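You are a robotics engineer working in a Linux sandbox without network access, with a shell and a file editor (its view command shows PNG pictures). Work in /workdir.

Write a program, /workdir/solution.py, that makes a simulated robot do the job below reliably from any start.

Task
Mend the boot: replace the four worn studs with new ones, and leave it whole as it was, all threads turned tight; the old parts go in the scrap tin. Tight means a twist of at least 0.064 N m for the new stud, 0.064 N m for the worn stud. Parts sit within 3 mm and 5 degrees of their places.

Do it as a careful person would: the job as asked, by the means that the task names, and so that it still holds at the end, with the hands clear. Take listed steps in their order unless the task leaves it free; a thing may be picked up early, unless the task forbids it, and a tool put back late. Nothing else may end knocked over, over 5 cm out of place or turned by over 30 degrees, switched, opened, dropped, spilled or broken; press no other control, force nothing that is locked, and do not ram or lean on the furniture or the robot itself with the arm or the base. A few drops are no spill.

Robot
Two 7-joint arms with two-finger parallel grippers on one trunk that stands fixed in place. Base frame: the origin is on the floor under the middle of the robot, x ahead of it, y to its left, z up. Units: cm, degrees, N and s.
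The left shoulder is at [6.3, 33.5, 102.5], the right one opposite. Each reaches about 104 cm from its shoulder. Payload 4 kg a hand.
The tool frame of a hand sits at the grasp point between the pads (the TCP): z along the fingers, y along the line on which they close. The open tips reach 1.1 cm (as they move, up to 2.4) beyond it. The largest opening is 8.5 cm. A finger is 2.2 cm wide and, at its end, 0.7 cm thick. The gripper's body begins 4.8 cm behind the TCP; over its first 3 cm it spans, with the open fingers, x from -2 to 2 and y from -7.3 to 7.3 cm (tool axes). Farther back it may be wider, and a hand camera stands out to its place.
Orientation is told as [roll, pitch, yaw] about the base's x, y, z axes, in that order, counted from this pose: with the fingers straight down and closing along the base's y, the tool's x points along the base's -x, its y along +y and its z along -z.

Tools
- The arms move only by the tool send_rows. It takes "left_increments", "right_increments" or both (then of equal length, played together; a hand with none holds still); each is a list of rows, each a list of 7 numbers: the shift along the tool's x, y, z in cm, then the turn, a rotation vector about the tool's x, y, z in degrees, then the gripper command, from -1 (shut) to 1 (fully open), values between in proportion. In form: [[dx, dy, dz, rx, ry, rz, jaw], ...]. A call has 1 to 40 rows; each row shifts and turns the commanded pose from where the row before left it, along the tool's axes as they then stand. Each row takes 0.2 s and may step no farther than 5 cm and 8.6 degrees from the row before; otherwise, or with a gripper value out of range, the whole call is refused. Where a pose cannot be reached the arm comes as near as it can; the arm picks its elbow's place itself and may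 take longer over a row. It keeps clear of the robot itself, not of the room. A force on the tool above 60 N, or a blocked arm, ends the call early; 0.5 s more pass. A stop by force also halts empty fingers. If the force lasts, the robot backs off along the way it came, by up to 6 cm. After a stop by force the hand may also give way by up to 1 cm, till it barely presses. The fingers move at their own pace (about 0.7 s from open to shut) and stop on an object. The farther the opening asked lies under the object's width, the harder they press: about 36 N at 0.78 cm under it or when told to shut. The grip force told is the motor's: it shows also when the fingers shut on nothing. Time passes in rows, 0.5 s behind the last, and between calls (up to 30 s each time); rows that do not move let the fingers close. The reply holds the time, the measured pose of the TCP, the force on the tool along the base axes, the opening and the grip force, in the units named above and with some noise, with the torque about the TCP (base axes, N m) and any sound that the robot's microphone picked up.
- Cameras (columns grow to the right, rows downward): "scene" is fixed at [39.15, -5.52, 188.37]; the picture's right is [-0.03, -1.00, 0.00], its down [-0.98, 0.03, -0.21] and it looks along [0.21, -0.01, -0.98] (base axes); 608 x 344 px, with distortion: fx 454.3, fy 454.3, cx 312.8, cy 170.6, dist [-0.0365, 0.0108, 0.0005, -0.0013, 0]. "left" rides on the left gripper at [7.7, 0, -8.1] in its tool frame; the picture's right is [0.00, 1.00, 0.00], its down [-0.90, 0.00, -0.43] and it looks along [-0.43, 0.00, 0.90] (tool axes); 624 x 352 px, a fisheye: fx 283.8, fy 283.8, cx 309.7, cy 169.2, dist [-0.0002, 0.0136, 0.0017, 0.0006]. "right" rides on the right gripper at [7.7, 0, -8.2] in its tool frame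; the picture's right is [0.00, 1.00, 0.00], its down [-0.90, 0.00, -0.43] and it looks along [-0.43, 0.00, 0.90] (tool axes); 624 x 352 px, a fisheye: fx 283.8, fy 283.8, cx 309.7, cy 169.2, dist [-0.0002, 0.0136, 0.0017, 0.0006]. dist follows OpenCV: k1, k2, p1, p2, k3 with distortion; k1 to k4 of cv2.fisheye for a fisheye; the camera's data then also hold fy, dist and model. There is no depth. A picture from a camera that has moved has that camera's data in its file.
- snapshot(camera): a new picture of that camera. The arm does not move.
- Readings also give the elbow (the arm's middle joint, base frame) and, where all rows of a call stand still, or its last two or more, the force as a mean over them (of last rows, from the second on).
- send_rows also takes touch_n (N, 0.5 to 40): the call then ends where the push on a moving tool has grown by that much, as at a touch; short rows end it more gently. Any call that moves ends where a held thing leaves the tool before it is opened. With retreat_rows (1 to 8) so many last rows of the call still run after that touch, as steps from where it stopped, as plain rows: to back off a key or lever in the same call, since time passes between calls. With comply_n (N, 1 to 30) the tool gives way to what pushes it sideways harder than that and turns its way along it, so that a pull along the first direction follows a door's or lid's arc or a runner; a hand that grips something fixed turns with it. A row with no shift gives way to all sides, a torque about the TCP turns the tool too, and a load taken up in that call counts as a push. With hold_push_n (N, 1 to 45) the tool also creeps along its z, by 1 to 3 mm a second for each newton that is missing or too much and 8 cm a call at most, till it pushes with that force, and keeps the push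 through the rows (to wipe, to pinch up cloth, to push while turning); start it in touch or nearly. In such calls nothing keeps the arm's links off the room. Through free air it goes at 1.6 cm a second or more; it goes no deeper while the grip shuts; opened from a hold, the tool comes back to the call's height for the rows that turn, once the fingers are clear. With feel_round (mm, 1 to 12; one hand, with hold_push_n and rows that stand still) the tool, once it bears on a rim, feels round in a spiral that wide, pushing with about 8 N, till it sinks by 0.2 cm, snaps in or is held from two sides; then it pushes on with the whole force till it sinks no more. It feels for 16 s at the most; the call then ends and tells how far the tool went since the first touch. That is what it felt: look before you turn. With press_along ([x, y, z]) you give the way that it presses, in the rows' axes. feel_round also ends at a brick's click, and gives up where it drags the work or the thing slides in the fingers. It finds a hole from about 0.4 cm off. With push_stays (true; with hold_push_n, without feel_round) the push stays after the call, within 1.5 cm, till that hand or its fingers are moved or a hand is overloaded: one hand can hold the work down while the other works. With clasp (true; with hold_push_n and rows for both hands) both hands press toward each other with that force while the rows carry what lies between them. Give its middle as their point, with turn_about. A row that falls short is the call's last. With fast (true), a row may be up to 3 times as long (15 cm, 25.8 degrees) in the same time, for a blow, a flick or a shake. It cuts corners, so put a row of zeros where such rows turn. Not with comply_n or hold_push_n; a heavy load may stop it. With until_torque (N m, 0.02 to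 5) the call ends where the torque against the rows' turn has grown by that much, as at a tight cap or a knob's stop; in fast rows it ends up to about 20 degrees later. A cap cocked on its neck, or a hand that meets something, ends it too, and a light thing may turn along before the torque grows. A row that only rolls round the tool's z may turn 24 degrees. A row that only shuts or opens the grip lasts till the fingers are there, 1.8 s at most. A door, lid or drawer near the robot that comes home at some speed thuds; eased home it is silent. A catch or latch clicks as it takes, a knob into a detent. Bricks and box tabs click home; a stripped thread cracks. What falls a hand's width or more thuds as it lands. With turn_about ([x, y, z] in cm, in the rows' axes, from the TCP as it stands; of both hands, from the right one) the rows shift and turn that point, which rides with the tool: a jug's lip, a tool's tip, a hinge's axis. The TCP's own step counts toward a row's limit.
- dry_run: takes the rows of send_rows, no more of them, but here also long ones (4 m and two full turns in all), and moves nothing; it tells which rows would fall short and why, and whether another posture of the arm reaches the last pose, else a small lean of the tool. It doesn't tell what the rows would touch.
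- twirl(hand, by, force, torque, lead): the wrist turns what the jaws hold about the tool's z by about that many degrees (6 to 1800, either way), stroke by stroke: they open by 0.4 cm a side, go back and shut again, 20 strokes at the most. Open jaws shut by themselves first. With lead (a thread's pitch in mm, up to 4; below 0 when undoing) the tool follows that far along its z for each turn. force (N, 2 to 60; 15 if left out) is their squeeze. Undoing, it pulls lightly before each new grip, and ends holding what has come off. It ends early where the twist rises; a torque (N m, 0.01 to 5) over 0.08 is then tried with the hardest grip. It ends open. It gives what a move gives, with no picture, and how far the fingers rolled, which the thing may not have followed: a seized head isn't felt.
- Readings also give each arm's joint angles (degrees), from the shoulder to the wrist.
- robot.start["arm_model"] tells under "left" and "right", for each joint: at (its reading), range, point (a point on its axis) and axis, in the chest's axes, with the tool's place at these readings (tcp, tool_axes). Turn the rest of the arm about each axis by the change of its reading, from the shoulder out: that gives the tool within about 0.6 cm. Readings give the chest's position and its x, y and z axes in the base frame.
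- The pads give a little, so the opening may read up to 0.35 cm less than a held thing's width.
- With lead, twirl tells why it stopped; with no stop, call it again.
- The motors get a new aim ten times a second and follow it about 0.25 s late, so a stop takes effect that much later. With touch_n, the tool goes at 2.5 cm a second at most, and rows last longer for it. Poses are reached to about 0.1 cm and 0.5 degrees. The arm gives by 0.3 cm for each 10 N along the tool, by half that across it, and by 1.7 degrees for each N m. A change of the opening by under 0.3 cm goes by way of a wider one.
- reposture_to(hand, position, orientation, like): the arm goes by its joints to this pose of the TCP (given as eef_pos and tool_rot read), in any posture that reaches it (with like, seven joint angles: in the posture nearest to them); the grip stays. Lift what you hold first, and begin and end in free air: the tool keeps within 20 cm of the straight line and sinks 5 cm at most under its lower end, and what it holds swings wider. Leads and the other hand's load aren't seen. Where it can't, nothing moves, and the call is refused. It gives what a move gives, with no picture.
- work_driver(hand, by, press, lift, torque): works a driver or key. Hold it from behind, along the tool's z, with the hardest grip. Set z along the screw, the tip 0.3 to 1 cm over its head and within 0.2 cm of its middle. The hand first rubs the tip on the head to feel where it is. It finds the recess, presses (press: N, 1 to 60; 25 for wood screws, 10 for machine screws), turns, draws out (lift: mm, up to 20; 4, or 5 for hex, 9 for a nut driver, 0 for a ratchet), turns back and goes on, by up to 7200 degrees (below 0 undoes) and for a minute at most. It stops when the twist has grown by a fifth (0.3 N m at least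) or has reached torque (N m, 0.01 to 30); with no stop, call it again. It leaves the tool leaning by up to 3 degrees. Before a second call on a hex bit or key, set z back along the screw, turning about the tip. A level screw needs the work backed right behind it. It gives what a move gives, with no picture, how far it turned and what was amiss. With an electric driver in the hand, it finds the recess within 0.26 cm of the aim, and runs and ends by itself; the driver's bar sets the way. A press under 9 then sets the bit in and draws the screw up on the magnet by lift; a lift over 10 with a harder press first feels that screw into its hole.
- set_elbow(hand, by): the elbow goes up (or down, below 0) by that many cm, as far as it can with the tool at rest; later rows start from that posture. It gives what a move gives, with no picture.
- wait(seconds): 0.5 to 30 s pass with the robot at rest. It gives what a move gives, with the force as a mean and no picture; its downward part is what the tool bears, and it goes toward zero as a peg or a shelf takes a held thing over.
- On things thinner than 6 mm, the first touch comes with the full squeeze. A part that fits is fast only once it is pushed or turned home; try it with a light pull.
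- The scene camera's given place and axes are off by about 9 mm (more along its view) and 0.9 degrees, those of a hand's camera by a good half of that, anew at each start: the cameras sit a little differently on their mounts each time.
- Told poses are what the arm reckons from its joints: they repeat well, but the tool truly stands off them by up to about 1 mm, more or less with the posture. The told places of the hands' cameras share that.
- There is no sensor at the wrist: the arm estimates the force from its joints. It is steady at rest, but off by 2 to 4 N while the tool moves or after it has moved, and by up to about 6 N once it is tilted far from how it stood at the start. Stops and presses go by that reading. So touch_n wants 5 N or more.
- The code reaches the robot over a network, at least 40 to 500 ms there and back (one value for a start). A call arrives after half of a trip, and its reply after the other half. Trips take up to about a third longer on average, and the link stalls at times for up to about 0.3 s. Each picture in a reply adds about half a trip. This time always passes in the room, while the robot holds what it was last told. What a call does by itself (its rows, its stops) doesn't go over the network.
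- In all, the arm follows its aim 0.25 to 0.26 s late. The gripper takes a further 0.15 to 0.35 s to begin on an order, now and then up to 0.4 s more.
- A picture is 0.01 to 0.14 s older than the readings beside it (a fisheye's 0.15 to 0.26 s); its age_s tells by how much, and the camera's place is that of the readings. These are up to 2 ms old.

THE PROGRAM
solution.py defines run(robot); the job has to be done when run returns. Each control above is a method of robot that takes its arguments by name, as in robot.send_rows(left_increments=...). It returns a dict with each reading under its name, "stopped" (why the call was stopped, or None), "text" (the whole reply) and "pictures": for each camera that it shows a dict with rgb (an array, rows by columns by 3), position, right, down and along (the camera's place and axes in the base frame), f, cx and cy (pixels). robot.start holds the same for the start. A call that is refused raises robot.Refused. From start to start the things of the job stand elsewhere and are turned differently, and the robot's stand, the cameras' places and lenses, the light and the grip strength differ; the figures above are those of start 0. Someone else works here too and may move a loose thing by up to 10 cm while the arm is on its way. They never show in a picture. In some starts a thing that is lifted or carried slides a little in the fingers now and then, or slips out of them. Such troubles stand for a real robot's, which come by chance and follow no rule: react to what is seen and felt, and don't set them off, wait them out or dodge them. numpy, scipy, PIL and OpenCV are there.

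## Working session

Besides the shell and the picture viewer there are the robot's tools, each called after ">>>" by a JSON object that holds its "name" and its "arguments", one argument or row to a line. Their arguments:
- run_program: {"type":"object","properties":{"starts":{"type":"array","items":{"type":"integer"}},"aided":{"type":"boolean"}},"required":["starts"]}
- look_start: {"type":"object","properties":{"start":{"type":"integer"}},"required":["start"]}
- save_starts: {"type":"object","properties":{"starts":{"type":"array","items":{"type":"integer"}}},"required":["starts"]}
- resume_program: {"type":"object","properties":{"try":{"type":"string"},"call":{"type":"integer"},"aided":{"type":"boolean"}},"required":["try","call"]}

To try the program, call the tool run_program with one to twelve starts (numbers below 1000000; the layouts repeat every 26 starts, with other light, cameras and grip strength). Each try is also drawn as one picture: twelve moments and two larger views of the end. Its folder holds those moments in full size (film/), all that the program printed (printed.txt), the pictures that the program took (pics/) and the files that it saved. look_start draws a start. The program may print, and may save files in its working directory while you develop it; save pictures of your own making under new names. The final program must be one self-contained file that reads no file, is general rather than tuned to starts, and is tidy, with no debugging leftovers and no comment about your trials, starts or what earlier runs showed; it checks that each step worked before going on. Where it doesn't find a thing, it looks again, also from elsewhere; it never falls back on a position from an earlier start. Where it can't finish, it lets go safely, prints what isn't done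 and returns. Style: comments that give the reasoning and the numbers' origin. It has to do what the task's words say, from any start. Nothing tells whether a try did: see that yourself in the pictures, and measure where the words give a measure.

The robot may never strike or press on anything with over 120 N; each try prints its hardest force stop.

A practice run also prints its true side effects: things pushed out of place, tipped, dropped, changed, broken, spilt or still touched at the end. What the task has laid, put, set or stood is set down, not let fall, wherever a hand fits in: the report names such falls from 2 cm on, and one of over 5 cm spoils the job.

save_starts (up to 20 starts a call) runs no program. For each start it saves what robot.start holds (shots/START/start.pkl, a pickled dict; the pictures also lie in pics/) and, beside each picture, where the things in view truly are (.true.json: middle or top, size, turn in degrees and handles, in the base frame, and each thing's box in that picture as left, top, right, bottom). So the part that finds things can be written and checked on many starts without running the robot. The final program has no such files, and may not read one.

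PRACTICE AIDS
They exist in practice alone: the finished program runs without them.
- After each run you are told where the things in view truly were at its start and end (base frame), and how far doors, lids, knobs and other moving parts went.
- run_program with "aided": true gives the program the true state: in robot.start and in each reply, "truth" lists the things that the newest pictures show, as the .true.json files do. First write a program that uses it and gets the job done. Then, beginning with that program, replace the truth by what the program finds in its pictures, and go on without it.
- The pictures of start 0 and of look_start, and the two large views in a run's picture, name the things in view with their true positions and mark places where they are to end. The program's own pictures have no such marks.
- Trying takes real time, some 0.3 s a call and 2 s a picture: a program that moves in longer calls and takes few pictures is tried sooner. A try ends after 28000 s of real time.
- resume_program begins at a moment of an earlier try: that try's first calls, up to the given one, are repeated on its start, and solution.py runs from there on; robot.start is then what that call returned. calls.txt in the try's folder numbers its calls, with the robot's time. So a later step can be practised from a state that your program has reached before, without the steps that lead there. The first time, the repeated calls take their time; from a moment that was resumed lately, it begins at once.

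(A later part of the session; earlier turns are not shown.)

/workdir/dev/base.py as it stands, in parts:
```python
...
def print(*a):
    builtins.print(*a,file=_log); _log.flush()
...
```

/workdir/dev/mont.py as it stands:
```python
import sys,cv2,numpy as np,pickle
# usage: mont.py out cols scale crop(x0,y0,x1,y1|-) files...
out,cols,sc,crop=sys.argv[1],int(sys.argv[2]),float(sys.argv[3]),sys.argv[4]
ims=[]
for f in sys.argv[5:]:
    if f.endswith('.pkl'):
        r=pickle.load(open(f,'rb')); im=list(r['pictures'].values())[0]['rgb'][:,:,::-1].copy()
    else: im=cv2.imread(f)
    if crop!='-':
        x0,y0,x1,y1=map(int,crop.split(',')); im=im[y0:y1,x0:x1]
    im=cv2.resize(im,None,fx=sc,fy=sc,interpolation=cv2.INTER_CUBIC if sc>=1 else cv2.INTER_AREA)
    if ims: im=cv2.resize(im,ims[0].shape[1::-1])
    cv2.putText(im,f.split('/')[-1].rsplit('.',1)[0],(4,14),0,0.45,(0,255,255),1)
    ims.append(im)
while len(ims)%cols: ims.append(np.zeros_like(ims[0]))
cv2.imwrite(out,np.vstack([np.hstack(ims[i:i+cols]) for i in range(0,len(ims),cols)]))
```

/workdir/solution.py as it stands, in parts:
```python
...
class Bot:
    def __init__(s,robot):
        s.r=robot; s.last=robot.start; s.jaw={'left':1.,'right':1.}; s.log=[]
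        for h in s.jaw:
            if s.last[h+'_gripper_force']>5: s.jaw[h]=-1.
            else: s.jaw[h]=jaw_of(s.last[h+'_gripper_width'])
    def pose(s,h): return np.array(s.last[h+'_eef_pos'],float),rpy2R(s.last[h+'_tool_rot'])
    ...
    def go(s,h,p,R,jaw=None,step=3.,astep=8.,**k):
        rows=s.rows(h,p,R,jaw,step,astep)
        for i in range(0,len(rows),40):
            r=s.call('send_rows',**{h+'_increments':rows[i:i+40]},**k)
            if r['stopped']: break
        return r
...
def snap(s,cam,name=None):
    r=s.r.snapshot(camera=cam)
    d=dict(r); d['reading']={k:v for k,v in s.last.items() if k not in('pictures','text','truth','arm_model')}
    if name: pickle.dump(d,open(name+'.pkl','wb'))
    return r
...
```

```bash
cd /workdir
grep stud runs/008_start19/log.txt | cut -c1-230 | tail -9
python3 - <<'E'
import pickle,cv2,numpy as np,glob
ims=[]
for s in [1,2,3,4,6,7,12,14,16,19,22]:
    fs=sorted(glob.glob(f'runs/008_start{s}/s*_81.pkl'))[:2]
    for f in fs:
        im=list(pickle.load(open(f,'rb'))['pictures'].values())[0]['rgb'][150:250,260:360,::-1]
        im=cv2.resize(im,None,fx=2.4,fy=2.4,interpolation=cv2.INTER_CUBIC); cv2.putText(im,str(s),(4,14),0,0.5,(0,255,255),1); ims.append(im)
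while len(ims)%7: ims.append(ims[0]*0)
cv2.imwrite('view/a.png',np.vstack([np.hstack(ims[i:i+7]) for i in range(0,len(ims),7)]))
E
python3 dev/mont.py view/b.png 2 1.3 - runs/008_start19/s2_{100,90,85,81}.pkl
```

```text
stud 0 81.5 29.6 [([57.9, -42.7, 76.3], 137.0, 0), ([59.4, -37.6, 76.3], -32.0, 0), ([73.2, -25.3, 76.3], -139.0, 0), ([54.1, -21.7, 76.3], -170.0, 0), [65.2, 18.4, 75.4]]
stud 1 100 33.9 [([57.9, -42.7, 76.3], 137.0, 0), ([59.4, -37.6, 76.3], -32.0, 0), ([73.2, -25.3, 76.3], -139.0, 0), ([54.1, -21.7, 76.3], -170.0, 0), [65.2, 18.4, 75.4]]
stud 1 90 35.4 [([57.9, -42.7, 76.3], 137.0, 0), ([59.4, -37.6, 76.3], -32.0, 0), ([73.2, -25.3, 76.3], -139.0, 0), ([54.1, -21.7, 76.3], -170.0, 0), [65.2, 18.4, 75.4]]
stud 1 85 36.9 [([57.9, -42.7, 76.3], 137.0, 0), ([59.4, -37.6, 76.3], -32.0, 0), ([73.2, -25.3, 76.3], -139.0, 0), ([54.1, -21.7, 76.3], -170.0, 0), [65.2, 18.4, 75.4]]
stud 1 81.5 38.0 [([57.9, -42.7, 76.3], 137.0, 0), ([59.4, -37.6, 76.3], -32.0, 0), ([73.2, -25.3, 76.3], -139.0, 0), ([54.1, -21.7, 76.3], -170.0, 0), [65.2, 18.4, 75.4]]
stud 2 100 42.0 [([57.9, -42.7, 76.3], 137.0, 0), ([59.4, -37.6, 76.3], -32.0, 0), ([73.2, -25.3, 76.3], -139.0, 0), ([54.1, -21.7, 76.3], -170.0, 0), [65.2, 18.4, 75.4]]
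stud 2 90 43.8 [([57.9, -42.7, 76.3], 137.0, 0), ([59.4, -37.6, 76.3], -32.0, 0), ([73.2, -25.3, 76.3], -139.0, 0), ([54.1, -21.7, 76.3], -170.0, 0), [65.2, 18.4, 75.4]]
stud 2 85 45.1 [([57.9, -42.7, 76.3], 137.0, 0), ([59.4, -37.6, 76.3], -32.0, 0), ([73.2, -25.3, 76.3], -139.0, 0), ([54.1, -21.7, 76.3], -170.0, 0), [65.2, 18.4, 75.4]]
stud 2 81.5 47.0 [([57.9, -42.7, 76.3], 137.0, 0), ([59.4, -37.6, 76.3], -32.0, 0), ([70.4, -33.8, 75.8], -169.0, 107), ([54.1, -21.7, 76.3], -170.0, 0), [65.2, 18.4, 75.4]]
```

View /workdir/view/a.png

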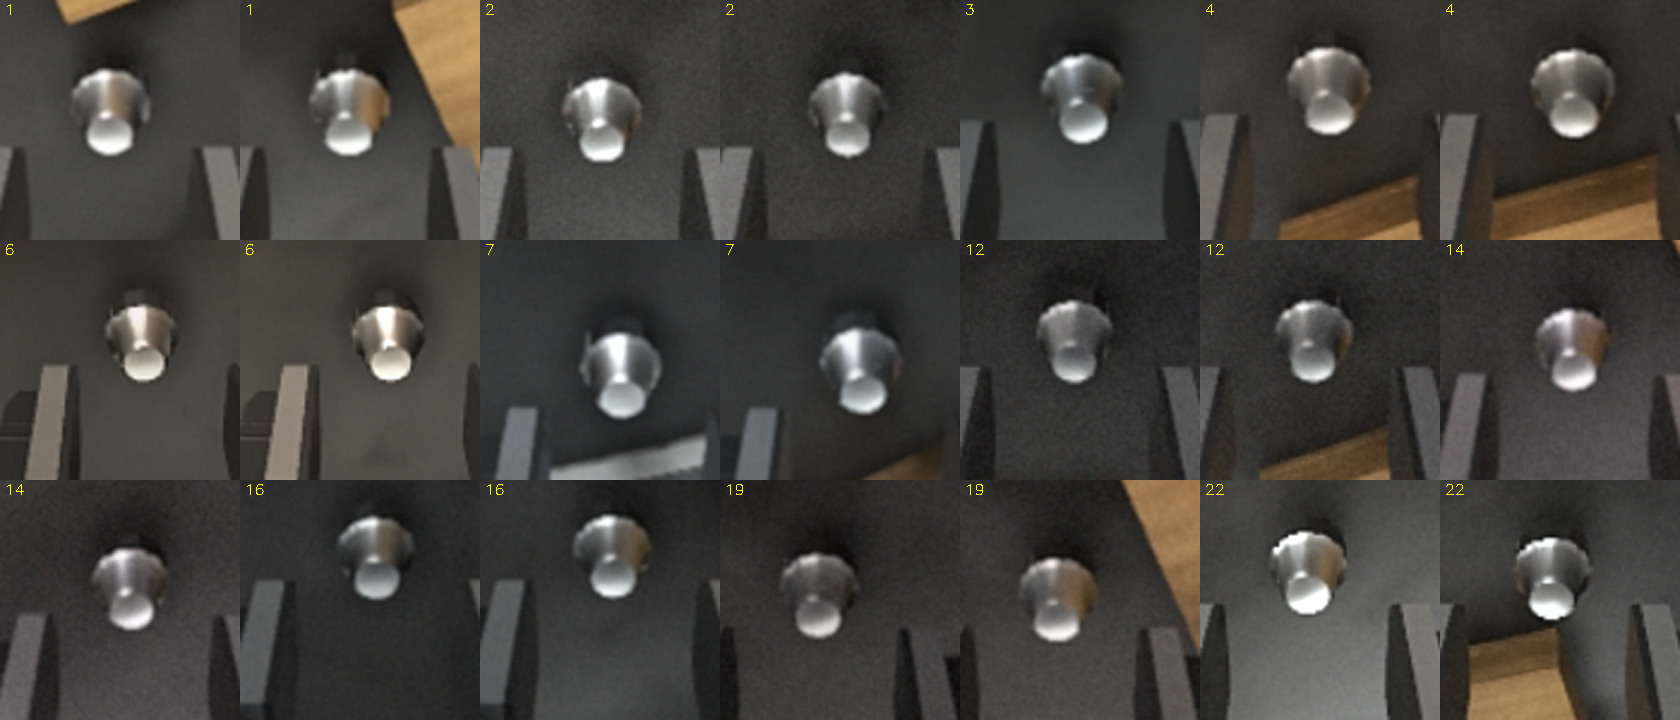

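View /workdir/view/b.png

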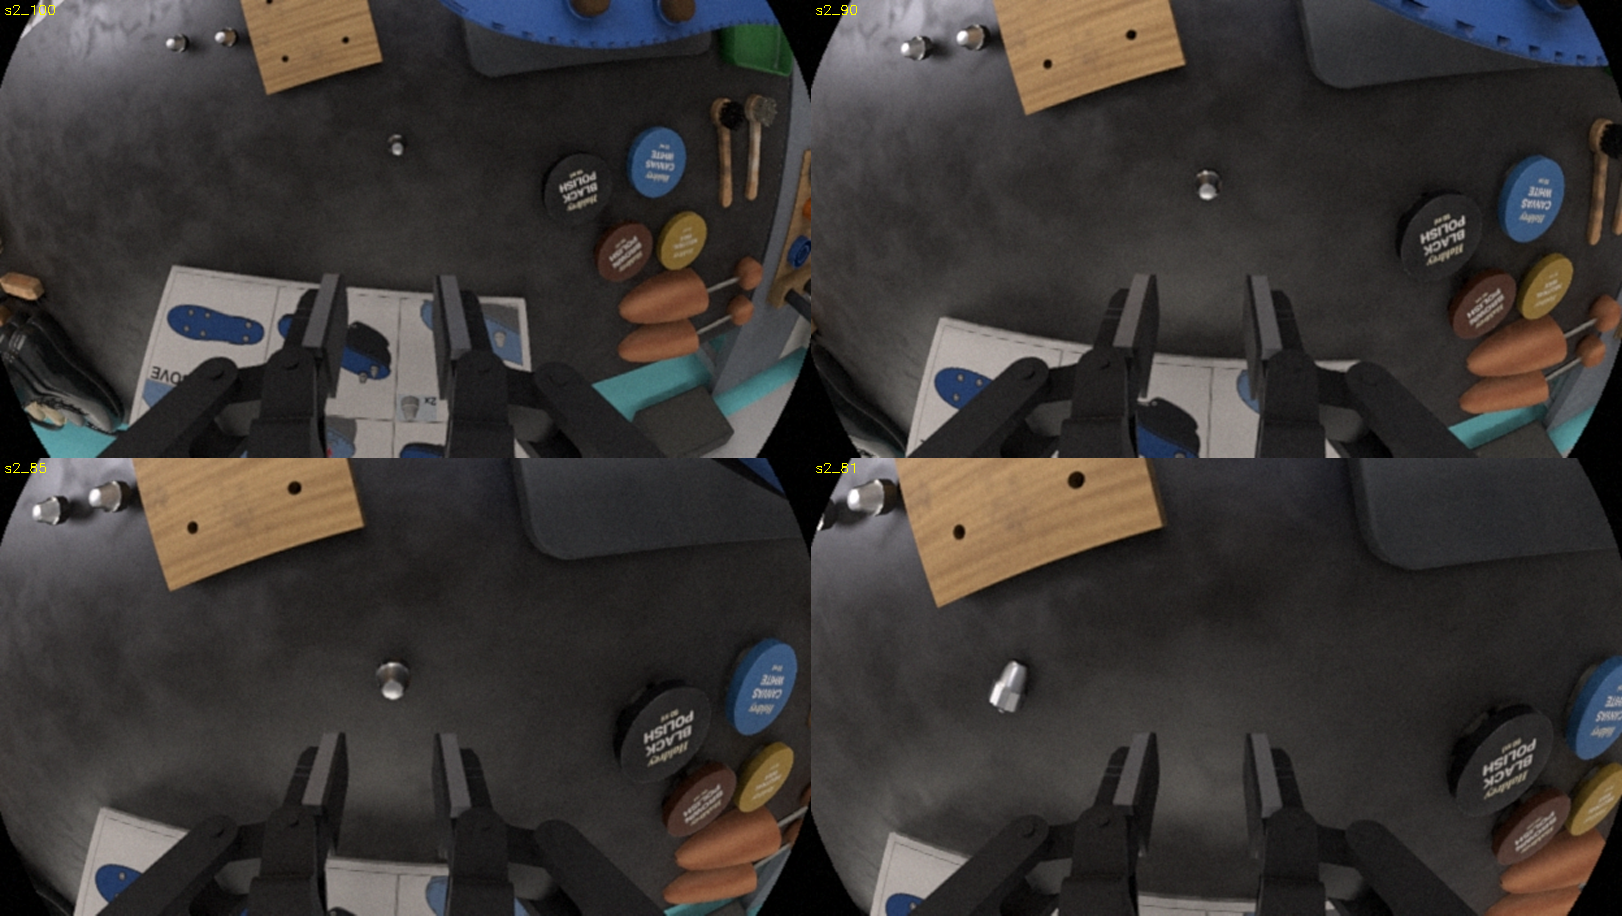

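```bash
cd /workdir
cat > dev/cal0.py <<'E'
import pickle,cv2,numpy as np,sys,glob
from scipy.spatial.transform import Rotation as Rot
from scipy.optimize import least_squares
R0=np.diag([-1.,1,-1])
def rpy2R(rpy): return Rot.from_euler('xyz',rpy,degrees=True).as_matrix()@R0
def proj(p,P,C,t):
    q=(P-t)@C; r=np.hypot(q[:,0],q[:,1])+1e-9; th=np.arctan2(r,q[:,2]); k=p['dist']
    d=th*(1+k[0]*th**2+k[1]*th**4+k[2]*th**6+k[3]*th**8)/r
    return np.c_[p['f']*d*q[:,0]+p['cx'],p['fy']*d*q[:,1]+p['cy']]
A=np.linspace(0,2*np.pi,24,endpoint=False); CIR=np.c_[np.cos(A),np.sin(A),0*A]
def sil(p,c,C,t,sh):
    P=np.vstack([CIR*sh[0]+[0,0,0],CIR*sh[0]+[0,0,sh[3]],CIR*sh[1]+[0,0,sh[2]]])+c
    uv=proj(p,P,C,t); h=uv[cv2.convexHull(uv.astype(np.float32),returnPoints=False)[:,0]]
    x,y=h.T; x1,y1=np.roll(h,-1,0).T; w=x*y1-x1*y; a=w.sum()/2
    return np.array([((x+x1)*w).sum()/6/a,((y+y1)*w).sum()/6/a,np.sqrt(abs(a)/np.pi)])
for s in [1,2,3,4,6,7,8,12,14,16,19,22]:
    V=[];cam=[]
    for k in range(6):
        d=pickle.load(open(f'runs/008_start{s}/k{k}.pkl','rb')); (h,p),=d['pictures'].items(); rd=d['reading']
        R=rpy2R(rd[h+'_tool_rot']); t=np.array(rd[h+'_eef_pos']); C=np.c_[p['right'],p['down'],p['along']]
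        cam.append(R.T@(p['position']-t))
        if k==0: W=np.array([x['centre'] for x in d['truth'] if x['name']=='worn stud']); W[:,2]=90.7
        f=p['rgb'].astype(np.float32); g=(f[...,0]-f[...,2])/(f.sum(2)+20)
        n,lab,st,ce=cv2.connectedComponentsWithStats((g>0.0).astype(np.uint8))
        for i,w in enumerate(W):
            e=sil(p,w,C,p['position'],[.9,.75,1.1,.8])
            j=np.argmin(np.linalg.norm(ce-e[:2],axis=1)+1e3*(st[:,4]<80))
            if np.linalg.norm(ce[j]-e[:2])>22 or not .8<np.sqrt(st[j,4]/np.pi)/e[2]<1.2: continue
            m=(lab==j).astype(np.uint8); ring=(cv2.dilate(m,np.ones((11,11)))-cv2.dilate(m,np.ones((7,7))))>0
            if (g[ring]<-0.08).mean()<.97: continue
            sg=f[...,0]-f[...,2]
            a=np.median(g[cv2.erode(m,np.ones((5,5)))>0]); b=np.median(g[ring])
            wt=np.clip(((g-b)/(a-b)-.4)/.2+0,0,1)*cv2.dilate(m,np.ones((7,7))); M=cv2.moments(wt.astype(np.float32))
            V.append((p,C,i,np.array([M['m10']/M['m00'],M['m01']/M['m00'],np.sqrt(M['m00']/np.pi)]),k,R,t))
    cam=np.array(cam)
    def res(x,own):
        o=[]
        for p,C,i,m,k,R,t in V:
            pos=p['position']
            if own:
                pos=t+R@[7.7,0,-8.15]; C=R@np.array([[0,1,0],[-.9026,0,-.4305],[-.4305,0,.9026]]).T
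            o.append((sil(p,W[i]+[*x[6+2*i:8+2*i],0],C@Rot.from_rotvec(x[3:6]).as_matrix(),pos+R@x[:3],[.9,.75,1.1,.8])-m)*[1,1,.01])
        return np.concatenate(o)
    for own in (0,1):
        r=least_squares(res,np.zeros(14),args=(own,),diff_step=None,x_scale=[1]*3+[.05]*3+[1]*8)
        e=r.fun.reshape(-1,3)
        print(s,own,len(V),'rms',e[:,:2].std().round(2),'size',(e[:,2].mean()*100).round(2),'cam',r.x[:3].round(2),np.degrees(r.x[3:6]).round(2),'studs',r.x[6:].reshape(4,2).mean(0).round(2), 'cam-in-tool sd',cam.std(0).round(3) if not own else '')
E
python3 dev/cal0.py
```

```text
1 0 17 rms 0.93 size 1.19 cam [-0.75  3.37  0.54] [ -0.07 -10.29  22.22] studs [0.03 0.21] cam-in-tool sd [0.086 0.124 0.033]
1 1 17 rms 0.88 size 1.16 cam [-0.13  1.63  0.47] [-0.05 -4.4   9.27] studs [0.02 0.06] cam-in-tool sd 
2 0 17 rms 0.41 size 0.66 cam [ 0.31 -0.31 -0.41] [ 0.65  0.57 -3.31] studs [ 0.17 -0.14] cam-in-tool sd [0.104 0.067 0.022]
2 1 17 rms 0.62 size 0.66 cam [-0.03 -2.3  -0.48] [  0.56   6.77 -16.91] studs [ 0.08 -0.08] cam-in-tool sd 
3 0 18 rms 0.21 size 1.11 cam [-1.09 -2.56  0.61] [ -0.2    9.28 -17.83] studs [0.07 0.11] cam-in-tool sd [0.037 0.052 0.094]
3 1 18 rms 0.2 size 1.21 cam [-1.31  3.14  0.72] [ -0.72 -11.31  24.52] studs [0.08 0.  ] cam-in-tool sd 
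4 0 18 rms 0.62 size 0.8 cam [-0.71 -0.35  0.26] [ 0.39  0.25 -1.47] studs [0.03 0.11] cam-in-tool sd [0.05  0.134 0.073]
4 1 18 rms 0.3 size 0.92 cam [-0.83 -0.76  0.3 ] [ 0.47  1.74 -2.75] studs [-0.03  0.01] cam-in-tool sd 
6 0 16 rms 0.33 size 0.85 cam [-0.09  2.68 -1.01] [  0.27 -10.34  22.68] studs [ 0.11 -0.05] cam-in-tool sd [0.092 0.064 0.05 ]
6 1 16 rms 0.21 size 0.56 cam [-0.02  3.01 -1.39] [  0.2  -11.14  24.14] studs [ 0.01 -0.02] cam-in-tool sd 
7 0 17 rms 0.12 size 0.71 cam [ 0.66 -1.03  0.17] [-0.49  1.55 -1.16] studs [0.67 0.13] cam-in-tool sd [0.015 0.021 0.012]
7 1 17 rms 0.11 size 0.79 cam [ 0.76 -1.09  0.33] [-0.92  1.75 -1.76] studs [-0.   -0.43] cam-in-tool sd 
8 0 18 rms 0.4 size 1.31 cam [-0.46 -0.17  0.05] [ 0.43  1.36 -2.96] studs [ 0.08 -0.09] cam-in-tool sd [0.081 0.069 0.057]
8 1 18 rms 0.53 size 0.95 cam [-0.72  2.16 -0.34] [ 0.76 -6.55 13.28] studs [-0. -0.] cam-in-tool sd 
12 0 18 rms 0.29 size 1.07 cam [-3.82  6.47 -0.38] [ -0.22 -24.57  55.33] studs [-0.18 -0.09] cam-in-tool sd [0.102 0.072 0.022]
12 1 18 rms 0.33 size 1.12 cam [-3.34  6.13 -0.37] [-3.000e-02 -2.261e+01  5.082e+01] studs [-0.04 -0.07] cam-in-tool sd 
14 0 17 rms 0.92 size 0.83 cam [ 0.25 -2.96 -0.49] [ -1.26   8.08 -18.11] studs [-0.16 -0.01] cam-in-tool sd [0.072 0.056 0.009]
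14 1 17 rms 0.98 size 0.98 cam [ 0.2  -2.65 -0.4 ] [ -0.94   7.24 -16.14] studs [-0.08  0.03] cam-in-tool sd 
16 0 16 rms 0.1 size 0.89 cam [-0.29 -0.45 -0.41] [-0.49  0.74 -0.93] studs [2.4  1.15] cam-in-tool sd [0.036 0.021 0.025]
16 1 16 rms 0.1 size 1.04 cam [-0.42 -1.01 -0.23] [-0.12  2.04 -2.14] studs [-0.69  1.63] cam-in-tool sd 
19 0 17 rms 0.16 size 1.03 cam [ 0.2  -0.55  0.02] [ 0.19  3.25 -6.49] studs [ 0.08 -0.09] cam-in-tool sd [0.072 0.064 0.025]
19 1 17 rms 0.19 size 1.26 cam [0.02 0.78 0.19] [ 0.31 -0.91  2.53] studs [ 0.01 -0.01] cam-in-tool sd 
22 0 17 rms 0.45 size 0.94 cam [-0.34  1.06 -0.06] [ 0.28 -2.71  5.74] studs [-0.07  0.17] cam-in-tool sd [0.101 0.119 0.042]
22 1 17 rms 0.26 size 0.86 cam [-0.28 -0.87 -0.19] [ 0.33  3.65 -8.04] studs [-0.01  0.02] cam-in-tool sd 
```

```bash
cd /workdir; python3 - <<'E'
import pickle
for s in list(range(0,28))+[33,44]:
    d=pickle.load(open(f'shots/{s}/start.pkl','rb'))
    print(s,[int(v) for v in d['left_joint angles']],[int(v) for v in d['right_joint angles']])
E
for s in 7 16 14; do grep ^cal runs/008_start$s/log.txt | sed -e 's/F \[.*w /w /' | cut -c1-150; done
```

```text
0 [28, 4, -4, 75, 0, 99, 146] [-16, 13, -47, 74, 9, 96, 150]
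1 [15, 21, -22, 75, 8, 85, 142] [-42, 15, -77, 78, 15, 97, 147]
2 [-9, 17, -47, 80, 13, 87, 143] [-13, 16, -49, 79, 12, 90, 145]
3 [11, 19, -26, 73, 8, 89, 143] [108, -28, 61, 89, 25, 103, 136]
4 [29, 9, -9, 76, 1, 94, 141] [121, -26, 71, 79, 26, 107, 135]
5 [-39, 15, -74, 77, 15, 97, 147] [0, 18, -38, 75, 11, 90, 142]
6 [4, 13, -24, 75, 5, 92, 151] [-17, 14, -51, 81, 11, 88, 147]
7 [-16, -1, 0, 86, 0, 95, -163] [50, 20, 4, 65, -1, 93, 134]
8 [22, 22, -16, 66, 6, 92, 142] [27, -2, 0, 80, 0, 101, 153]
9 [40, 12, 1, 65, 0, 102, 141] [-46, 14, -78, 79, 14, 97, 150]
10 [-8, 10, -34, 80, 5, 90, 154] [37, 1, 7, 80, 0, 98, 150]
11 [22, 0, -5, 80, 0, 100, 151] [4, 16, -30, 71, 8, 93, 146]
12 [12, 21, -26, 75, 9, 85, 141] [107, -28, 61, 88, 25, 104, 137]
13 [29, 4, -3, 75, 0, 100, 147] [2, 17, -33, 76, 9, 88, 145]
14 [22, 35, -17, 50, 10, 94, 144] [110, -25, 68, 90, 23, 99, 139]
15 [19, 35, -21, 51, 12, 94, 143] [115, -23, 70, 80, 23, 105, 140]
16 [7, 14, -24, 75, 6, 91, 149] [124, -30, 73, 92, 29, 95, 130]
17 [32, 6, -2, 71, 0, 101, 145] [-50, 20, -91, 81, 20, 98, 142]
18 [2, 17, 34, 82, -9, 84, -148] [51, 24, 2, 64, 0, 91, 130]
19 [15, 21, -23, 75, 8, 85, 142] [-49, 23, -91, 89, 23, 91, 138]
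20 [35, 11, -3, 69, 0, 99, 141] [115, -25, 72, 92, 24, 95, 138]
21 [0, 13, -30, 79, 6, 89, 150] [-21, 13, -53, 77, 11, 94, 149]
22 [42, 14, 1, 64, 0, 101, 139] [-45, 36, -92, 81, 37, 98, 137]
23 [-45, 25, -92, 83, 25, 96, 136] [-4, 14, -36, 76, 8, 91, 149]
24 [-15, 0, 0, 82, 0, 98, -164] [51, 29, 0, 43, 0, 108, 128]
25 [-14, 8, -38, 84, 5, 88, 156] [38, 11, -1, 73, 0, 95, 140]
26 [4, 12, -24, 73, 5, 94, 152] [20, 1, -10, 81, 0, 97, 149]
27 [17, 20, -21, 68, 7, 92, 143] [-42, 20, -82, 85, 20, 91, 140]
33 [-3, 6, 26, 86, -3, 87, -149] [46, 37, 0, 46, 0, 96, 134]
44 [-90, -25, -43, 104, -17, 94, -131] [47, 21, 0, 67, 0, 90, 132]
cal t 8.6 [40.86, 46.72, 101.0] [0.1, 0.3, 51.6] w 8.51 0.0 q [-149.0, -40.7, -84.2, 98.8, -40.3, 87.4, -162.5] stop None
cal t 10.4 [40.66, 46.71, 100.86] [-0.3, 0.0, 90.0] w 8.51 0.0 q [-159.6, -67.9, -54.8, 100.0, -58.8, 117.4, -175.5] stop None
cal t 11.3 [40.66, 46.72, 100.88] [-0.3, 0.1, 89.9] w 8.51 0.0 q [-159.7, -67.8, -54.9, 100.0, -58.8, 117.4, -175.4] stop None
cal t 12.2 [40.56, 46.78, 100.89] [-0.3, 0.1, 90.4] w 8.51 0.0 q [-159.8, -67.8, -54.8, 100.1, -58.7, 117.4, -175.7] stop None
cal t 13.0 [40.46, 46.78, 100.77] [-0.3, 0.1, 90.5] w 8.51 0.0 q [-159.7, -67.8, -54.8, 100.4, -58.6, 117.2, -175.5] stop None
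cal t 14.7 [40.93, 46.73, 96.53] [-0.1, -0.3, 51.6] w 8.51 0.1 q [-153.4, -60.5, -69.4, 104.8, -56.1, 99.6, -145.0] stop None
cal t 5.0 [57.92, -9.22, 102.86] [0.2, -0.1, -3.7] w 8.53 0.0 q [175.4, -59.0, 90.3, 57.8, 62.9, 105.5, 119.3] stop None
cal t 6.1 [58.11, -9.22, 102.71] [0.1, -0.2, -6.8] w 8.53 0.0 q [175.6, -58.9, 90.9, 57.4, 62.8, 105.3, 116.7] stop None
cal t 7.5 [58.47, -9.26, 102.73] [0.8, -0.3, -15.9] w 8.53 0.0 q [175.3, -55.4, 98.8, 57.5, 56.2, 100.6, 110.5] stop None
cal t 9.1 [58.91, -9.2, 102.22] [0.8, 0.0, -33.2] w 8.53 0.0 q [175.5, -57.9, 94.7, 56.9, 60.2, 102.5, 92.2] stop None
cal t 10.3 [59.25, -9.18, 101.89] [1.2, 0.1, -37.6] w 8.53 0.1 q [175.3, -56.6, 98.5, 57.1, 57.2, 100.0, 89.2] stop None
cal t 11.4 [59.61, -9.04, 101.49] [1.3, 0.1, -35.3] w 8.53 0.0 q [175.6, -57.2, 98.4, 56.6, 57.9, 100.0, 91.7] stop None
cal t 6.1 [56.87, -10.87, 100.97] [0.0, 0.3, -6.6] w 8.52 0.0 q [173.6, -48.1, 113.8, 64.5, 42.7, 91.1, 124.1] stop None
cal t 9.0 [56.93, -10.89, 101.05] [0.3, 0.0, -96.8] w 8.52 0.0 q [175.5, -44.8, 121.9, 64.9, 36.9, 87.8, 37.5] stop None
cal t 11.9 [56.93, -10.86, 100.98] [0.0, 0.2, 173.6] w 8.52 0.0 q [175.3, -45.2, 121.1, 64.9, 37.6, 88.1, -52.6] stop None
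cal t 12.8 [56.82, -10.86, 96.57] [-0.3, -0.2, 173.7] w 8.52 0.1 q [174.0, -47.4, 121.3, 70.6, 39.1, 82.1, -54.6] stop None
cal t 15.7 [56.99, -11.0, 96.39] [-0.1, -0.3, -96.6] w 8.52 0.0 q [170.5, -56.1, 103.0, 70.4, 54.1, 91.0, 26.3] stop None
cal t 18.6 [56.88, -10.83, 96.53] [0.1, -0.1, -6.4] w 8.52 0.1 q [169.7, -63.3, 89.2, 70.9, 64.9, 99.0, 110.9] stop None
```

```bash
cd /workdir
cat > dev/p1_geo.py <<'E'
# ---------------------------------------------------------------- geometry

def unit(v):
    return v / (np.linalg.norm(v) + 1e-12)


def flat(v):
    return np.array([v[0], v[1], 0.0])


def turn(axis, degrees):
    return Rotation.from_rotvec(unit(np.asarray(axis, float)) * np.radians(degrees)).as_matrix()


def heading(degrees):
    return np.array([np.cos(np.radians(degrees)), np.sin(np.radians(degrees)), 0.0])


def bearing(v):
    return np.degrees(np.arctan2(v[1], v[0]))


def wrap(degrees):
    return (degrees + 180) % 360 - 180


def angle_between(a, b):
    return np.degrees(np.arctan2(np.linalg.norm(np.cross(a, b)), a @ b))


def swing(a, b):
    """The least turn that takes direction a to direction b."""
    return turn(np.cross(a, b), angle_between(a, b))


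def tool_axes(yaw, lean=0.0):
    """Fingers down, the camera on the side opposite to heading(yaw); the wrist leans toward that heading."""
    return turn(UP, yaw) @ turn([0, 1, 0], lean) @ FINGERS_DOWN


def yaw_of(axes):
    return bearing(-(swing(axes[:, 2], -UP) @ axes[:, 0]))


class View:
    """A picture with its lens and its place in the base frame."""

    def __init__(self, picture):
        self.rgb = picture["rgb"].astype(np.float32)
        self.focal = np.array([picture["f"], picture.get("fy", picture["f"])])
        self.middle = np.array([picture["cx"], picture["cy"]])
        self.dist = np.array(picture.get("dist", np.zeros(5)), float)
        self.fisheye = picture.get("model") == "fisheye"
        told = np.column_stack([picture["right"], picture["down"], picture["along"]])
        self.told_axes = Rotation.from_matrix(told).as_matrix()
        self.told_place = np.array(picture["position"], float)
        self.correct(np.zeros(6))

    def correct(self, mount):
        """Apply the error of the camera's mount: a shift (cm) and a turn (rad) in the camera's own axes."""
        self.place = self.told_place + self.told_axes @ mount[:3]
        self.axes = self.told_axes @ Rotation.from_rotvec(mount[3:]).as_matrix()
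        return self

    def pixels(self, points):
        q = (np.asarray(points, float) - self.place) @ self.axes
        k = self.dist
        if self.fisheye:
            r = np.hypot(q[..., 0], q[..., 1]) + 1e-9
            a = np.arctan2(r, q[..., 2])
            a2 = a * a
            xy = q[..., :2] * (a * (1 + a2 * (k[0] + a2 * (k[1] + a2 * (k[2] + a2 * k[3])))) / r)[..., None]
        else:
            depth = np.maximum(q[..., 2], 1e-3)
            x, y = q[..., 0] / depth, q[..., 1] / depth
            r2 = np.minimum(x * x + y * y, 1.5)
            g = 1 + r2 * (k[0] + r2 * (k[1] + r2 * k[4]))
            xy = np.stack([x * g + 2 * k[2] * x * y + k[3] * (r2 + 2 * x * x),
                           y * g + k[2] * (r2 + 2 * y * y) + 2 * k[3] * x * y], -1)
        return xy * self.focal + self.middle

    def rays(self, pixels):
        pixels = np.asarray(pixels, float)
        xy = ((pixels - self.middle) / self.focal).reshape(-1, 1, 2)
        if self.fisheye:
            xy = cv2.fisheye.undistortPoints(xy, np.eye(3), self.dist[:4])
        else:
            xy = cv2.undistortPoints(xy, np.eye(3), self.dist)
        rays = np.column_stack([xy[:, 0], np.ones(len(xy))]) @ self.axes.T
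        rays /= np.linalg.norm(rays, axis=1, keepdims=True)
        return rays.reshape(pixels.shape[:-1] + (3,))

    def on_level(self, pixels, z):
        rays = self.rays(pixels)
        return self.place + rays * ((z - self.place[2]) / np.minimum(rays[..., 2:], -1e-3))

    def scale(self, point):
        """Pixels for each cm at that point."""
        return self.focal[0] / np.linalg.norm(point - self.place)

    def inside(self, pixels, margin=0):
        rows, columns = self.rgb.shape[:2]
        u, v = pixels[..., 0], pixels[..., 1]
        within = (u >= margin) & (u < columns - margin) & (v >= margin) & (v < rows - margin)
        # The fisheye's image circle ends a little over 1.1 focal lengths from the middle.
        return within & (np.linalg.norm(pixels - self.middle, axis=-1) < 1.08 * self.focal[0] - margin)
E
cat > dev/p0_head.py <<'E'
"""Replace the four worn studs of a rugby boot that lies sole up on its jack."""
import itertools

import cv2
import numpy as np
from scipy import ndimage
from scipy.optimize import least_squares, minimize
from scipy.spatial.transform import Rotation

UP = np.array([0.0, 0.0, 1.0])
FINGERS_DOWN = np.diag([-1.0, 1.0, -1.0])   # the tool's axes at roll = pitch = yaw = 0

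# The hand, from the robot's description (cm).
OPENING = 8.5
TIP = 2.4           # nearly shut fingers end this far beyond the TCP
PAD = 1.1           # half a finger's width
SHUT = 0.0


class Trouble(Exception):
    """A step did not work."""


E
cat > dev/p2_arm.py <<'E'


# ---------------------------------------------------------------- one arm

class Arm:
    """Moves one hand. Places are those of the middle between the fingertips."""

    def __init__(self, robot, hand):
        self.robot, self.hand = robot, hand
        self.side = 1 if hand == "right" else -1
        self.reading = robot.start
        self.mount = np.zeros(6)
        model = robot.start["arm_model"][hand]
        joints = np.array(model["point"])
        chest = np.array(robot.start["chest position"]), np.array(robot.start["chest axes"])
        self.shoulder = chest[0] + np.append(joints[0, :2], joints[1, 2]) @ chest[1]
        self.upper_arm = np.linalg.norm(joints[3] - joints[1])
        self.forearm = np.linalg.norm(joints[5] - joints[3])
        self.hand_length = np.linalg.norm(model["tcp"] - joints[5]) + TIP
        # 1.3 cm short of full stretch the elbow is still bent by some 20 degrees and the arm tracks well.
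        self.reach = self.upper_arm + self.forearm - 1.3
        self.opening = OPENING
        self.take_aim()

    def read(self, name):
        return self.reading[f"{self.hand}_{name}"]

    @property
    def axes(self):
        return Rotation.from_euler("xyz", self.read("tool_rot"), degrees=True).as_matrix() @ FINGERS_DOWN

    @property
    def tip(self):
        return np.array(self.read("eef_pos")) + TIP * self.axes[:, 2]

    @property
    def width(self):
        return self.read("gripper_width")

    def take_aim(self):
        """Rows add to the commanded pose, which is not told: at rest it is taken to be the measured one."""
        self.aim = self.tip, self.axes

    def call(self, control, **arguments):
        self.reading = getattr(self.robot, control)(**arguments)
        return self.reading["stopped"]

    # -- what the arm can reach

    def joints_for(self, tip, axes):
        """Joint angles for that pose with the elbow straight up, and how far the wrist is from the shoulder."""
        to_wrist = tip - self.hand_length * axes[:, 2] - self.shoulder
        far = np.linalg.norm(to_wrist)
        a, b, c = self.upper_arm, self.forearm, min(far, self.upper_arm + self.forearm - 0.01)
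        lift = np.degrees(np.arccos(np.clip((a * a + c * c - b * b) / (2 * a * c), -1, 1)))
        bend = np.degrees(np.arccos(np.clip((c * c - a * a - b * b) / (2 * a * b), -1, 1)))
        slope = angle_between(UP, to_wrist) - lift
        hinge = heading(bearing(to_wrist) + 90)
        forearm = turn(hinge, slope + bend) @ UP
        wrist_hinge = unit(np.cross(forearm, axes[:, 2]))
        twist = np.degrees(np.arctan2(np.cross(hinge, wrist_hinge) @ forearm, hinge @ wrist_hinge))
        roll = np.degrees(np.arctan2(np.cross(-wrist_hinge, axes[:, 1]) @ axes[:, 2], -wrist_hinge @ axes[:, 1]))
        return np.array([self.side * bearing(to_wrist), slope, 0.0, bend, -self.side * twist,
                         angle_between(forearm, axes[:, 2]), -self.side * roll]), far

    def reaches(self, tip, axes):
        q, far = self.joints_for(tip, axes)
        return far <= self.reach + 0.01 and q[3] < 138 and abs(q[4]) < 100 and 20 < q[5] < 113 and abs(q[6]) < 155

    def leaned_to_reach(self, tip, axes):
        """These axes, with the wrist leaned toward the shoulder as far as the arm needs to get there."""
        hinge = np.cross(tip - self.shoulder, UP)
        for _ in range(60):
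            short = np.linalg.norm(tip - self.hand_length * axes[:, 2] - self.shoulder) - self.reach
            if short < 0.005:
                break
            axes = turn(hinge, min(2.0, np.degrees(short / self.hand_length))) @ axes
        return axes

    def facing(self, tip, roll=0.0):
        """The yaw that leaves the last joint at this reading; at 0 the camera is on the far side."""
        return bearing(tip - self.shoulder) + 180 + self.side * roll

    def unwound(self, tip, axes, near=0.0):
        """The yaw of a pose, counted so that going from one to another never crosses the last joint's stop."""
        roll = near + wrap(self.side * (yaw_of(axes) - self.facing(tip)) - near)
        return self.facing(tip, roll)

    # -- moving

    def send(self, poses, opening=None, rest=0, **options):
        """One row for each pose, and `rest` rows that stand still. Returns why the arm stopped early, or None."""
        if opening is not None:
            self.opening = opening
        jaw = float(np.clip(2 * self.opening / OPENING - 1, -1, 1))
        poses = list(poses)
        poses += [poses[-1] if poses else self.aim] * rest
        for first in range(0, len(poses), 40):
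            rows = []
            for tip, axes in poses[first:first + 40]:
                old_tip, old_axes = self.aim
                shift = old_axes.T @ (tip - TIP * axes[:, 2] - old_tip + TIP * old_axes[:, 2])
                spin = Rotation.from_matrix(old_axes.T @ axes).as_rotvec(degrees=True)
                rows.append([round(float(v), 5) for v in (*shift, *spin, jaw)])
                self.aim = tip, axes
            stopped = self.call("send_rows", **{f"{self.hand}_increments": rows}, **options)
            if stopped:
                self.take_aim()
                return stopped
        return None

    def line(self, tip, axes, step=4.0, start=None):
        """Poses along a straight line, the yaw and the lean changing evenly, each of them within reach."""
        tip0, axes0 = start or self.aim
        yaw0 = self.unwound(tip0, axes0, 0.0 if start else self.read("joint angles")[6])
        yaw1 = self.unwound(tip, axes)
        # A row may turn 8.6 degrees and shift the TCP 5 cm.
        count = max(1, np.linalg.norm(tip - tip0) / step,
                    np.hypot(yaw1 - yaw0, angle_between(axes0[:, 2], axes[:, 2])) / 8.0)
        while True:
            poses = []
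            for t in np.linspace(0, 1, int(np.ceil(count)) + 1)[1:]:
                along = unit((1 - t) * axes0[:, 2] + t * axes[:, 2])
                at = (1 - t) * tip0 + t * tip
                poses.append((at, self.leaned_to_reach(at, swing(-UP, along) @ tool_axes(yaw0 + t * (yaw1 - yaw0)))))
            chain = [axes0] + [a for _, a in poses]
            if all(Rotation.from_matrix(a.T @ b).magnitude() < np.radians(8.5) for a, b in zip(chain, chain[1:])):
                return poses
            if count > 400:
                raise Trouble(f"the {self.hand} arm finds no smooth way")
            count = count * 1.15 + 0.5

    def go(self, tip, axes=None, opening=None, step=4.0, rest=0):
        poses = self.line(tip, self.aim[1] if axes is None else axes, step)
        stopped = self.send(poses, opening, rest)
        if stopped or np.linalg.norm(self.tip - tip) > 0.8:
            self.take_aim()
            raise Trouble(f"the {self.hand} hand did not get there ({stopped or 'out of reach'})")

    def grip(self, opening):
        return self.send([], opening, rest=1)

    def reposture(self, tip, axes):
        """Go there by the joints and end with the elbow up."""
        angles = Rotation.from_matrix(axes @ FINGERS_DOWN).as_euler("xyz", degrees=True)
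        stopped = self.call("reposture_to", hand=self.hand, position=(tip - TIP * axes[:, 2]).tolist(),
                            orientation=angles.tolist(), like=self.joints_for(tip, axes)[0].tolist())
        self.take_aim()
        return stopped

    def look(self):
        view = View(self.robot.snapshot(camera=self.hand)["pictures"][self.hand]).correct(self.mount)
        view.tip, view.tool, view.width = self.tip, self.axes, self.width
        return view
E
cat > dev/dbg.py <<'E'


# ---- development only
import pickle, builtins, time
_log = open('log.txt', 'w')
def log(*a):
    builtins.print(*[np.round(x, 3).tolist() if isinstance(x, np.ndarray) else (round(float(x), 3) if isinstance(x, (float, np.floating)) else x) for x in a], file=_log); _log.flush()
class Spy:
    def __init__(s, r):
        s.r = r; s.start = r.start; s.Refused = r.Refused; s.n = 0; s.last = r.start; s.truth = r.start.get('truth', [])
        pickle.dump(dict(r.start), open('start.pkl', 'wb'))
    def __getattr__(s, name):
        def f(**k):
            r = getattr(s.r, name)(**k); s.n += 1
            s.truth = r.get('truth', s.truth)
            if name == 'snapshot':
                d = dict(r); d['reading'] = {a: b for a, b in s.last.items() if a not in ('pictures', 'text', 'truth', 'arm_model')}
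                pickle.dump(d, open('v%04d.pkl' % s.n, 'wb'))
            elif 'clock' in r:
                s.last = r
                h = k.get('hand') or ('left' if 'left_increments' in k else 'right')
                rows = k.get(h + '_increments')
                ex = [l[:90] for l in r['text'].split('\n') if not l.startswith(('left_', 'right_', 'chest', 'clock', 'right j', 'left j'))]
                builtins.print(f"#{s.n} {r['clock']} {name[:5]} {h[0]} {len(rows) if rows else ''}", {a: b for a, b in k.items() if a not in ('hand', 'like', 'position', 'orientation') and 'incr' not in a} or '', r[h + '_eef_pos'], r[h + '_tool_rot'], 'F', r[h + '_contact_force'], 'Tz', r[h + '_ft_torque'][2], 'w', r[h + '_gripper_width'], r[h + '_gripper_force'], [int(q) for q in r[h + '_joint angles']], ex or '', file=_log); _log.flush()
            return r
        return f
    def near(s, p, name='stud', r=3):
        return [(t['name'][:4], t['centre'], t['yaw'], t['tilt']) for t in s.truth if name in t['name'][-4:] and np.linalg.norm(np.array(t['centre']) - p) < r]
    def boot(s):
        return [(t['centre'], t['yaw'], t['tilt']) for t in s.truth if t['name'] == 'rugby boot']
E
cat > dev/build.sh <<'E'
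#!/bin/bash
cd /workdir; cat dev/p[0-9]_*.py > solution.py
if [ -n "$1" ]; then cat dev/dbg.py "$@" >> solution.py; fi
python3 -c "import ast;ast.parse(open('/workdir/solution.py').read())"
E
chmod +x dev/build.sh
cat > dev/e6.py <<'E'
def run(robot):
    robot=Spy(robot)
    arms={h:Arm(robot,h) for h in ('left','right')}
    T=robot.start['truth']
    worn=np.array([t['centre'] for t in T if t['name']=='worn stud']); c=worn.mean(0); c[2]=90.7
    for a in arms.values():
        p=a.shoulder+[28,-a.side*4,8]; R=tool_axes(a.facing(p,110))
        log('model',a.joints_for(p,R)[0],a.shoulder,a.reach,a.hand_length)
        a.reposture(p,R)
    a=arms['right' if c[1]<20 else 'left']; o=arms['left' if c[1]<20 else 'right']
    a.go(c+[0,0,9],tool_axes(a.facing(c,110)))
    for i in range(3): a.send([],rest=1)
    log('aim',a.aim[0]-TIP*a.aim[1][:,2],yaw_of(a.aim[1]))
    out=unit(flat(c-a.shoulder)); acr=np.cross(UP,out)
    for roll,lean,d,z in [(110,0,(0,0),9),(110,0,(-4,3),5),(60,20,(-2,0),5),(0,0,(-4,-3),4),(0,25,(-3,0),4),(-60,0,(-4,0),8),(-110,0,(-3,3),4),(-110,-20,(-3,0),5)]:
        p=c+d[0]*out+d[1]*acr+z*UP
        a.go(p,tool_axes(a.facing(p,roll),lean),rest=2); log('aim',a.aim[0]-TIP*a.aim[1][:,2],'model',a.joints_for(*a.aim)[0].round()); a.look()
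    p=c-4*out+6*UP
    a.go(p,tool_axes(a.facing(p,0)),opening=3.0,rest=2)
    if c[1]<20:
        p=np.array([42.,-8,95]); a.go(p,tool_axes(180),rest=2)
        o.go(np.array([42.,22,105]),turn([1,0,0],-80)@tool_axes(90),rest=2); o.look()
        a.go(p,tool_axes(-90),rest=2); o.look()
        a.go(p+[0,-25,10],tool_axes(-90),rest=2)
        q=np.array([c[0]-20,c[1]+5,92.]); o.go(np.array([35.,22,105]),tool_axes(180,30)); o.go(q,tool_axes(180,70),rest=2); o.look()
E
dev/build.sh dev/e6.py
```

```text
(no output)
```

>>> {"name": "run_program", "arguments": {
  "starts": [0,16,44],
  "aided": true
}}

```text
start 0: the program ran to its end; ended at 62 s after 32 calls; force stops 0; side effects: none; picture: runs/009_start0/film.png
truly, at the start (base frame, cm): new stud middle [56.2, -29.8, 76.3], turned 22.0 degrees; new stud middle [72.4, -4.1, 76.3], turned 47.0 degrees; new stud middle [68.7, -19.5, 76.3], turned -29.0 degrees; new stud middle [49.2, -19.3, 76.3], turned -147.0 degrees; new stud middle [60.0, 15.0, 91.4], turned -90.0 degrees; new stud middle [64.0, 15.0, 91.4], turned -90.0 degrees; worn stud middle [59.2, 1.9, 91.0], turned -90.0 degrees; worn stud middle [64.8, 1.9, 91.0], turned -90.0 degrees; worn stud middle [59.3, -3.7, 91.0], turned -90.0 degrees; worn stud middle [64.3, -3.7, 91.0], turned -90.0 degrees; scrap tin top [60.7, 28.2, 75.4], turned -96.0 degrees; rugby boot middle [61.9, 4.2, 85.9], turned -90.0 degrees; stud block middle [60.5, -20.0, 75.9], turned -90.0 degrees
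truly, at the end (base frame, cm): new stud middle [56.2, -29.8, 76.3], turned 22.0 degrees; new stud middle [72.4, -4.1, 76.3], turned 47.0 degrees; new stud middle [68.7, -19.5, 76.3], turned -29.0 degrees; new stud middle [49.2, -19.3, 76.3], turned -147.0 degrees; new stud middle [60.0, 15.0, 91.4], turned -90.0 degrees; new stud middle [64.0, 15.0, 91.4], turned -90.0 degrees; worn stud middle [59.2, 1.9, 91.0], turned -90.0 degrees; worn stud middle [64.8, 1.9, 91.0], turned -90.0 degrees; worn stud middle [59.3, -3.7, 91.0], turned -90.0 degrees; worn stud middle [64.3, -3.7, 91.0], turned -90.0 degrees; scrap tin top [60.7, 28.2, 75.4], turned -96.0 degrees; rugby boot middle [61.9, 4.2, 85.9], turned -90.0 degrees; iron boot jack middle [62.0, 6.0, 82.0], turned -90.0 degrees; stud block middle [60.5, -20.0, 75.9], turned -90.0 degrees; scrap tin middle [60.7, 28.2, 76.4], turned -96.0 degrees; canvas white lid middle [80.0, 11.0, 76.4], turned -105.0 degrees

start 16: the program ran to its end; ended at 64 s after 32 calls; force stops 0; side effects: none; picture: runs/009_start16/film.png
truly, at the start (base frame, cm): new stud middle [67.5, -32.2, 76.3], turned 30.0 degrees; new stud middle [49.6, -0.5, 76.3], turned -55.0 degrees; new stud middle [58.4, -33.2, 76.3], turned -30.0 degrees; new stud middle [71.4, -26.0, 76.3], turned -28.0 degrees; new stud middle [60.0, 10.0, 91.4], turned -90.0 degrees; new stud middle [64.0, 10.0, 91.4], turned -90.0 degrees; worn stud middle [59.2, -3.1, 91.0], turned -90.0 degrees; worn stud middle [64.8, -3.1, 91.0], turned -90.0 degrees; worn stud middle [59.3, -8.7, 91.0], turned -90.0 degrees; worn stud middle [64.3, -8.7, 91.0], turned -90.0 degrees; scrap tin top [65.3, 22.6, 75.4], turned -87.0 degrees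; rugby boot middle [61.9, -0.8, 85.9], turned -90.0 degrees; iron boot jack middle [62.0, 1.0, 82.0], turned -90.0 degrees; stud block middle [60.5, -25.0, 75.9], turned -90.0 degrees; scrap tin middle [65.3, 22.6, 76.4], turned -87.0 degrees
truly, at the end (base frame, cm): new stud middle [67.5, -32.2, 76.3], turned 30.0 degrees; new stud middle [49.6, -0.5, 76.3], turned -55.0 degrees; new stud middle [58.4, -33.2, 76.3], turned -30.0 degrees; new stud middle [71.4, -26.0, 76.3], turned -28.0 degrees; new stud middle [60.0, 10.0, 91.4], turned -90.0 degrees; new stud middle [64.0, 10.0, 91.4], turned -90.0 degrees; worn stud middle [59.2, -3.1, 91.0], turned -90.0 degrees; worn stud middle [64.8, -3.1, 91.0], turned -90.0 degrees; worn stud middle [59.3, -8.7, 91.0], turned -90.0 degrees; worn stud middle [64.3, -8.7, 91.0], turned -90.0 degrees; scrap tin top [65.3, 22.6, 75.4], turned -87.0 degrees; rugby boot middle [61.9, -0.8, 85.9], turned -90.0 degrees; iron boot jack middle [62.0, 1.0, 82.0], turned -90.0 degrees; stud block middle [60.5, -25.0, 75.9], turned -90.0 degrees; scrap tin middle [65.3, 22.6, 76.4], turned -87.0 degrees; canvas white lid middle [80.0, 6.0, 76.4], turned -105.0 degrees

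start 44: the program ran to its end; ended at 52 s after 23 calls; force stops 0; side effects: none; picture: runs/009_start44/film.png
truly, at the start (base frame, cm): new stud middle [59.4, 43.7, 76.3], turned -90.0 degrees; new stud middle [42.8, 29.8, 76.3], turned 150.0 degrees; new stud middle [55.8, 47.7, 76.3], turned -142.0 degrees; new stud middle [63.4, 41.7, 76.3], turned -128.0 degrees; new stud middle [35.3, 49.5, 91.4], turned -45.0 degrees; new stud middle [38.2, 52.3, 91.4], turned -45.0 degrees; worn stud middle [44.0, 39.7, 91.0], turned -45.0 degrees; worn stud middle [48.0, 43.6, 91.0], turned -45.0 degrees; worn stud middle [48.1, 35.8, 91.0], turned -45.0 degrees; worn stud middle [51.6, 39.3, 91.0], turned -45.0 degrees; scrap tin top [28.5, 60.3, 75.4], turned -48.0 degrees; rugby boot middle [44.3, 43.3, 85.9], turned -45.0 degrees; iron boot jack middle [43.1, 44.5, 82.0], turned -45.0 degrees; scrap tin middle [28.5, 60.3, 76.4], turned -48.0 degrees
truly, at the end (base frame, cm): new stud middle [59.4, 43.7, 76.3], turned -90.0 degrees; new stud middle [42.8, 29.8, 76.3], turned 150.0 degrees; new stud middle [55.8, 47.7, 76.3], turned -142.0 degrees; new stud middle [63.4, 41.7, 76.3], turned -128.0 degrees; new stud middle [35.3, 49.5, 91.4], turned -45.0 degrees; new stud middle [38.2, 52.3, 91.4], turned -45.0 degrees; worn stud middle [44.0, 39.7, 91.0], turned -45.0 degrees; worn stud middle [48.0, 43.6, 91.0], turned -45.0 degrees; worn stud middle [48.1, 35.8, 91.0], turned -45.0 degrees; worn stud middle [51.6, 39.3, 91.0], turned -45.0 degrees; scrap tin top [28.5, 60.3, 75.4], turned -48.0 degrees; rugby boot middle [44.3, 43.3, 85.9], turned -45.0 degrees; iron boot jack middle [43.1, 44.5, 82.0], turned -45.0 degrees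; black polish lid middle [60.1, 54.4, 76.4], turned -35.0 degrees; stud block middle [60.5, 25.1, 75.9], turned -45.0 degrees; black polish tin middle [60.1, 54.4, 75.8], turned -35.0 degrees
```

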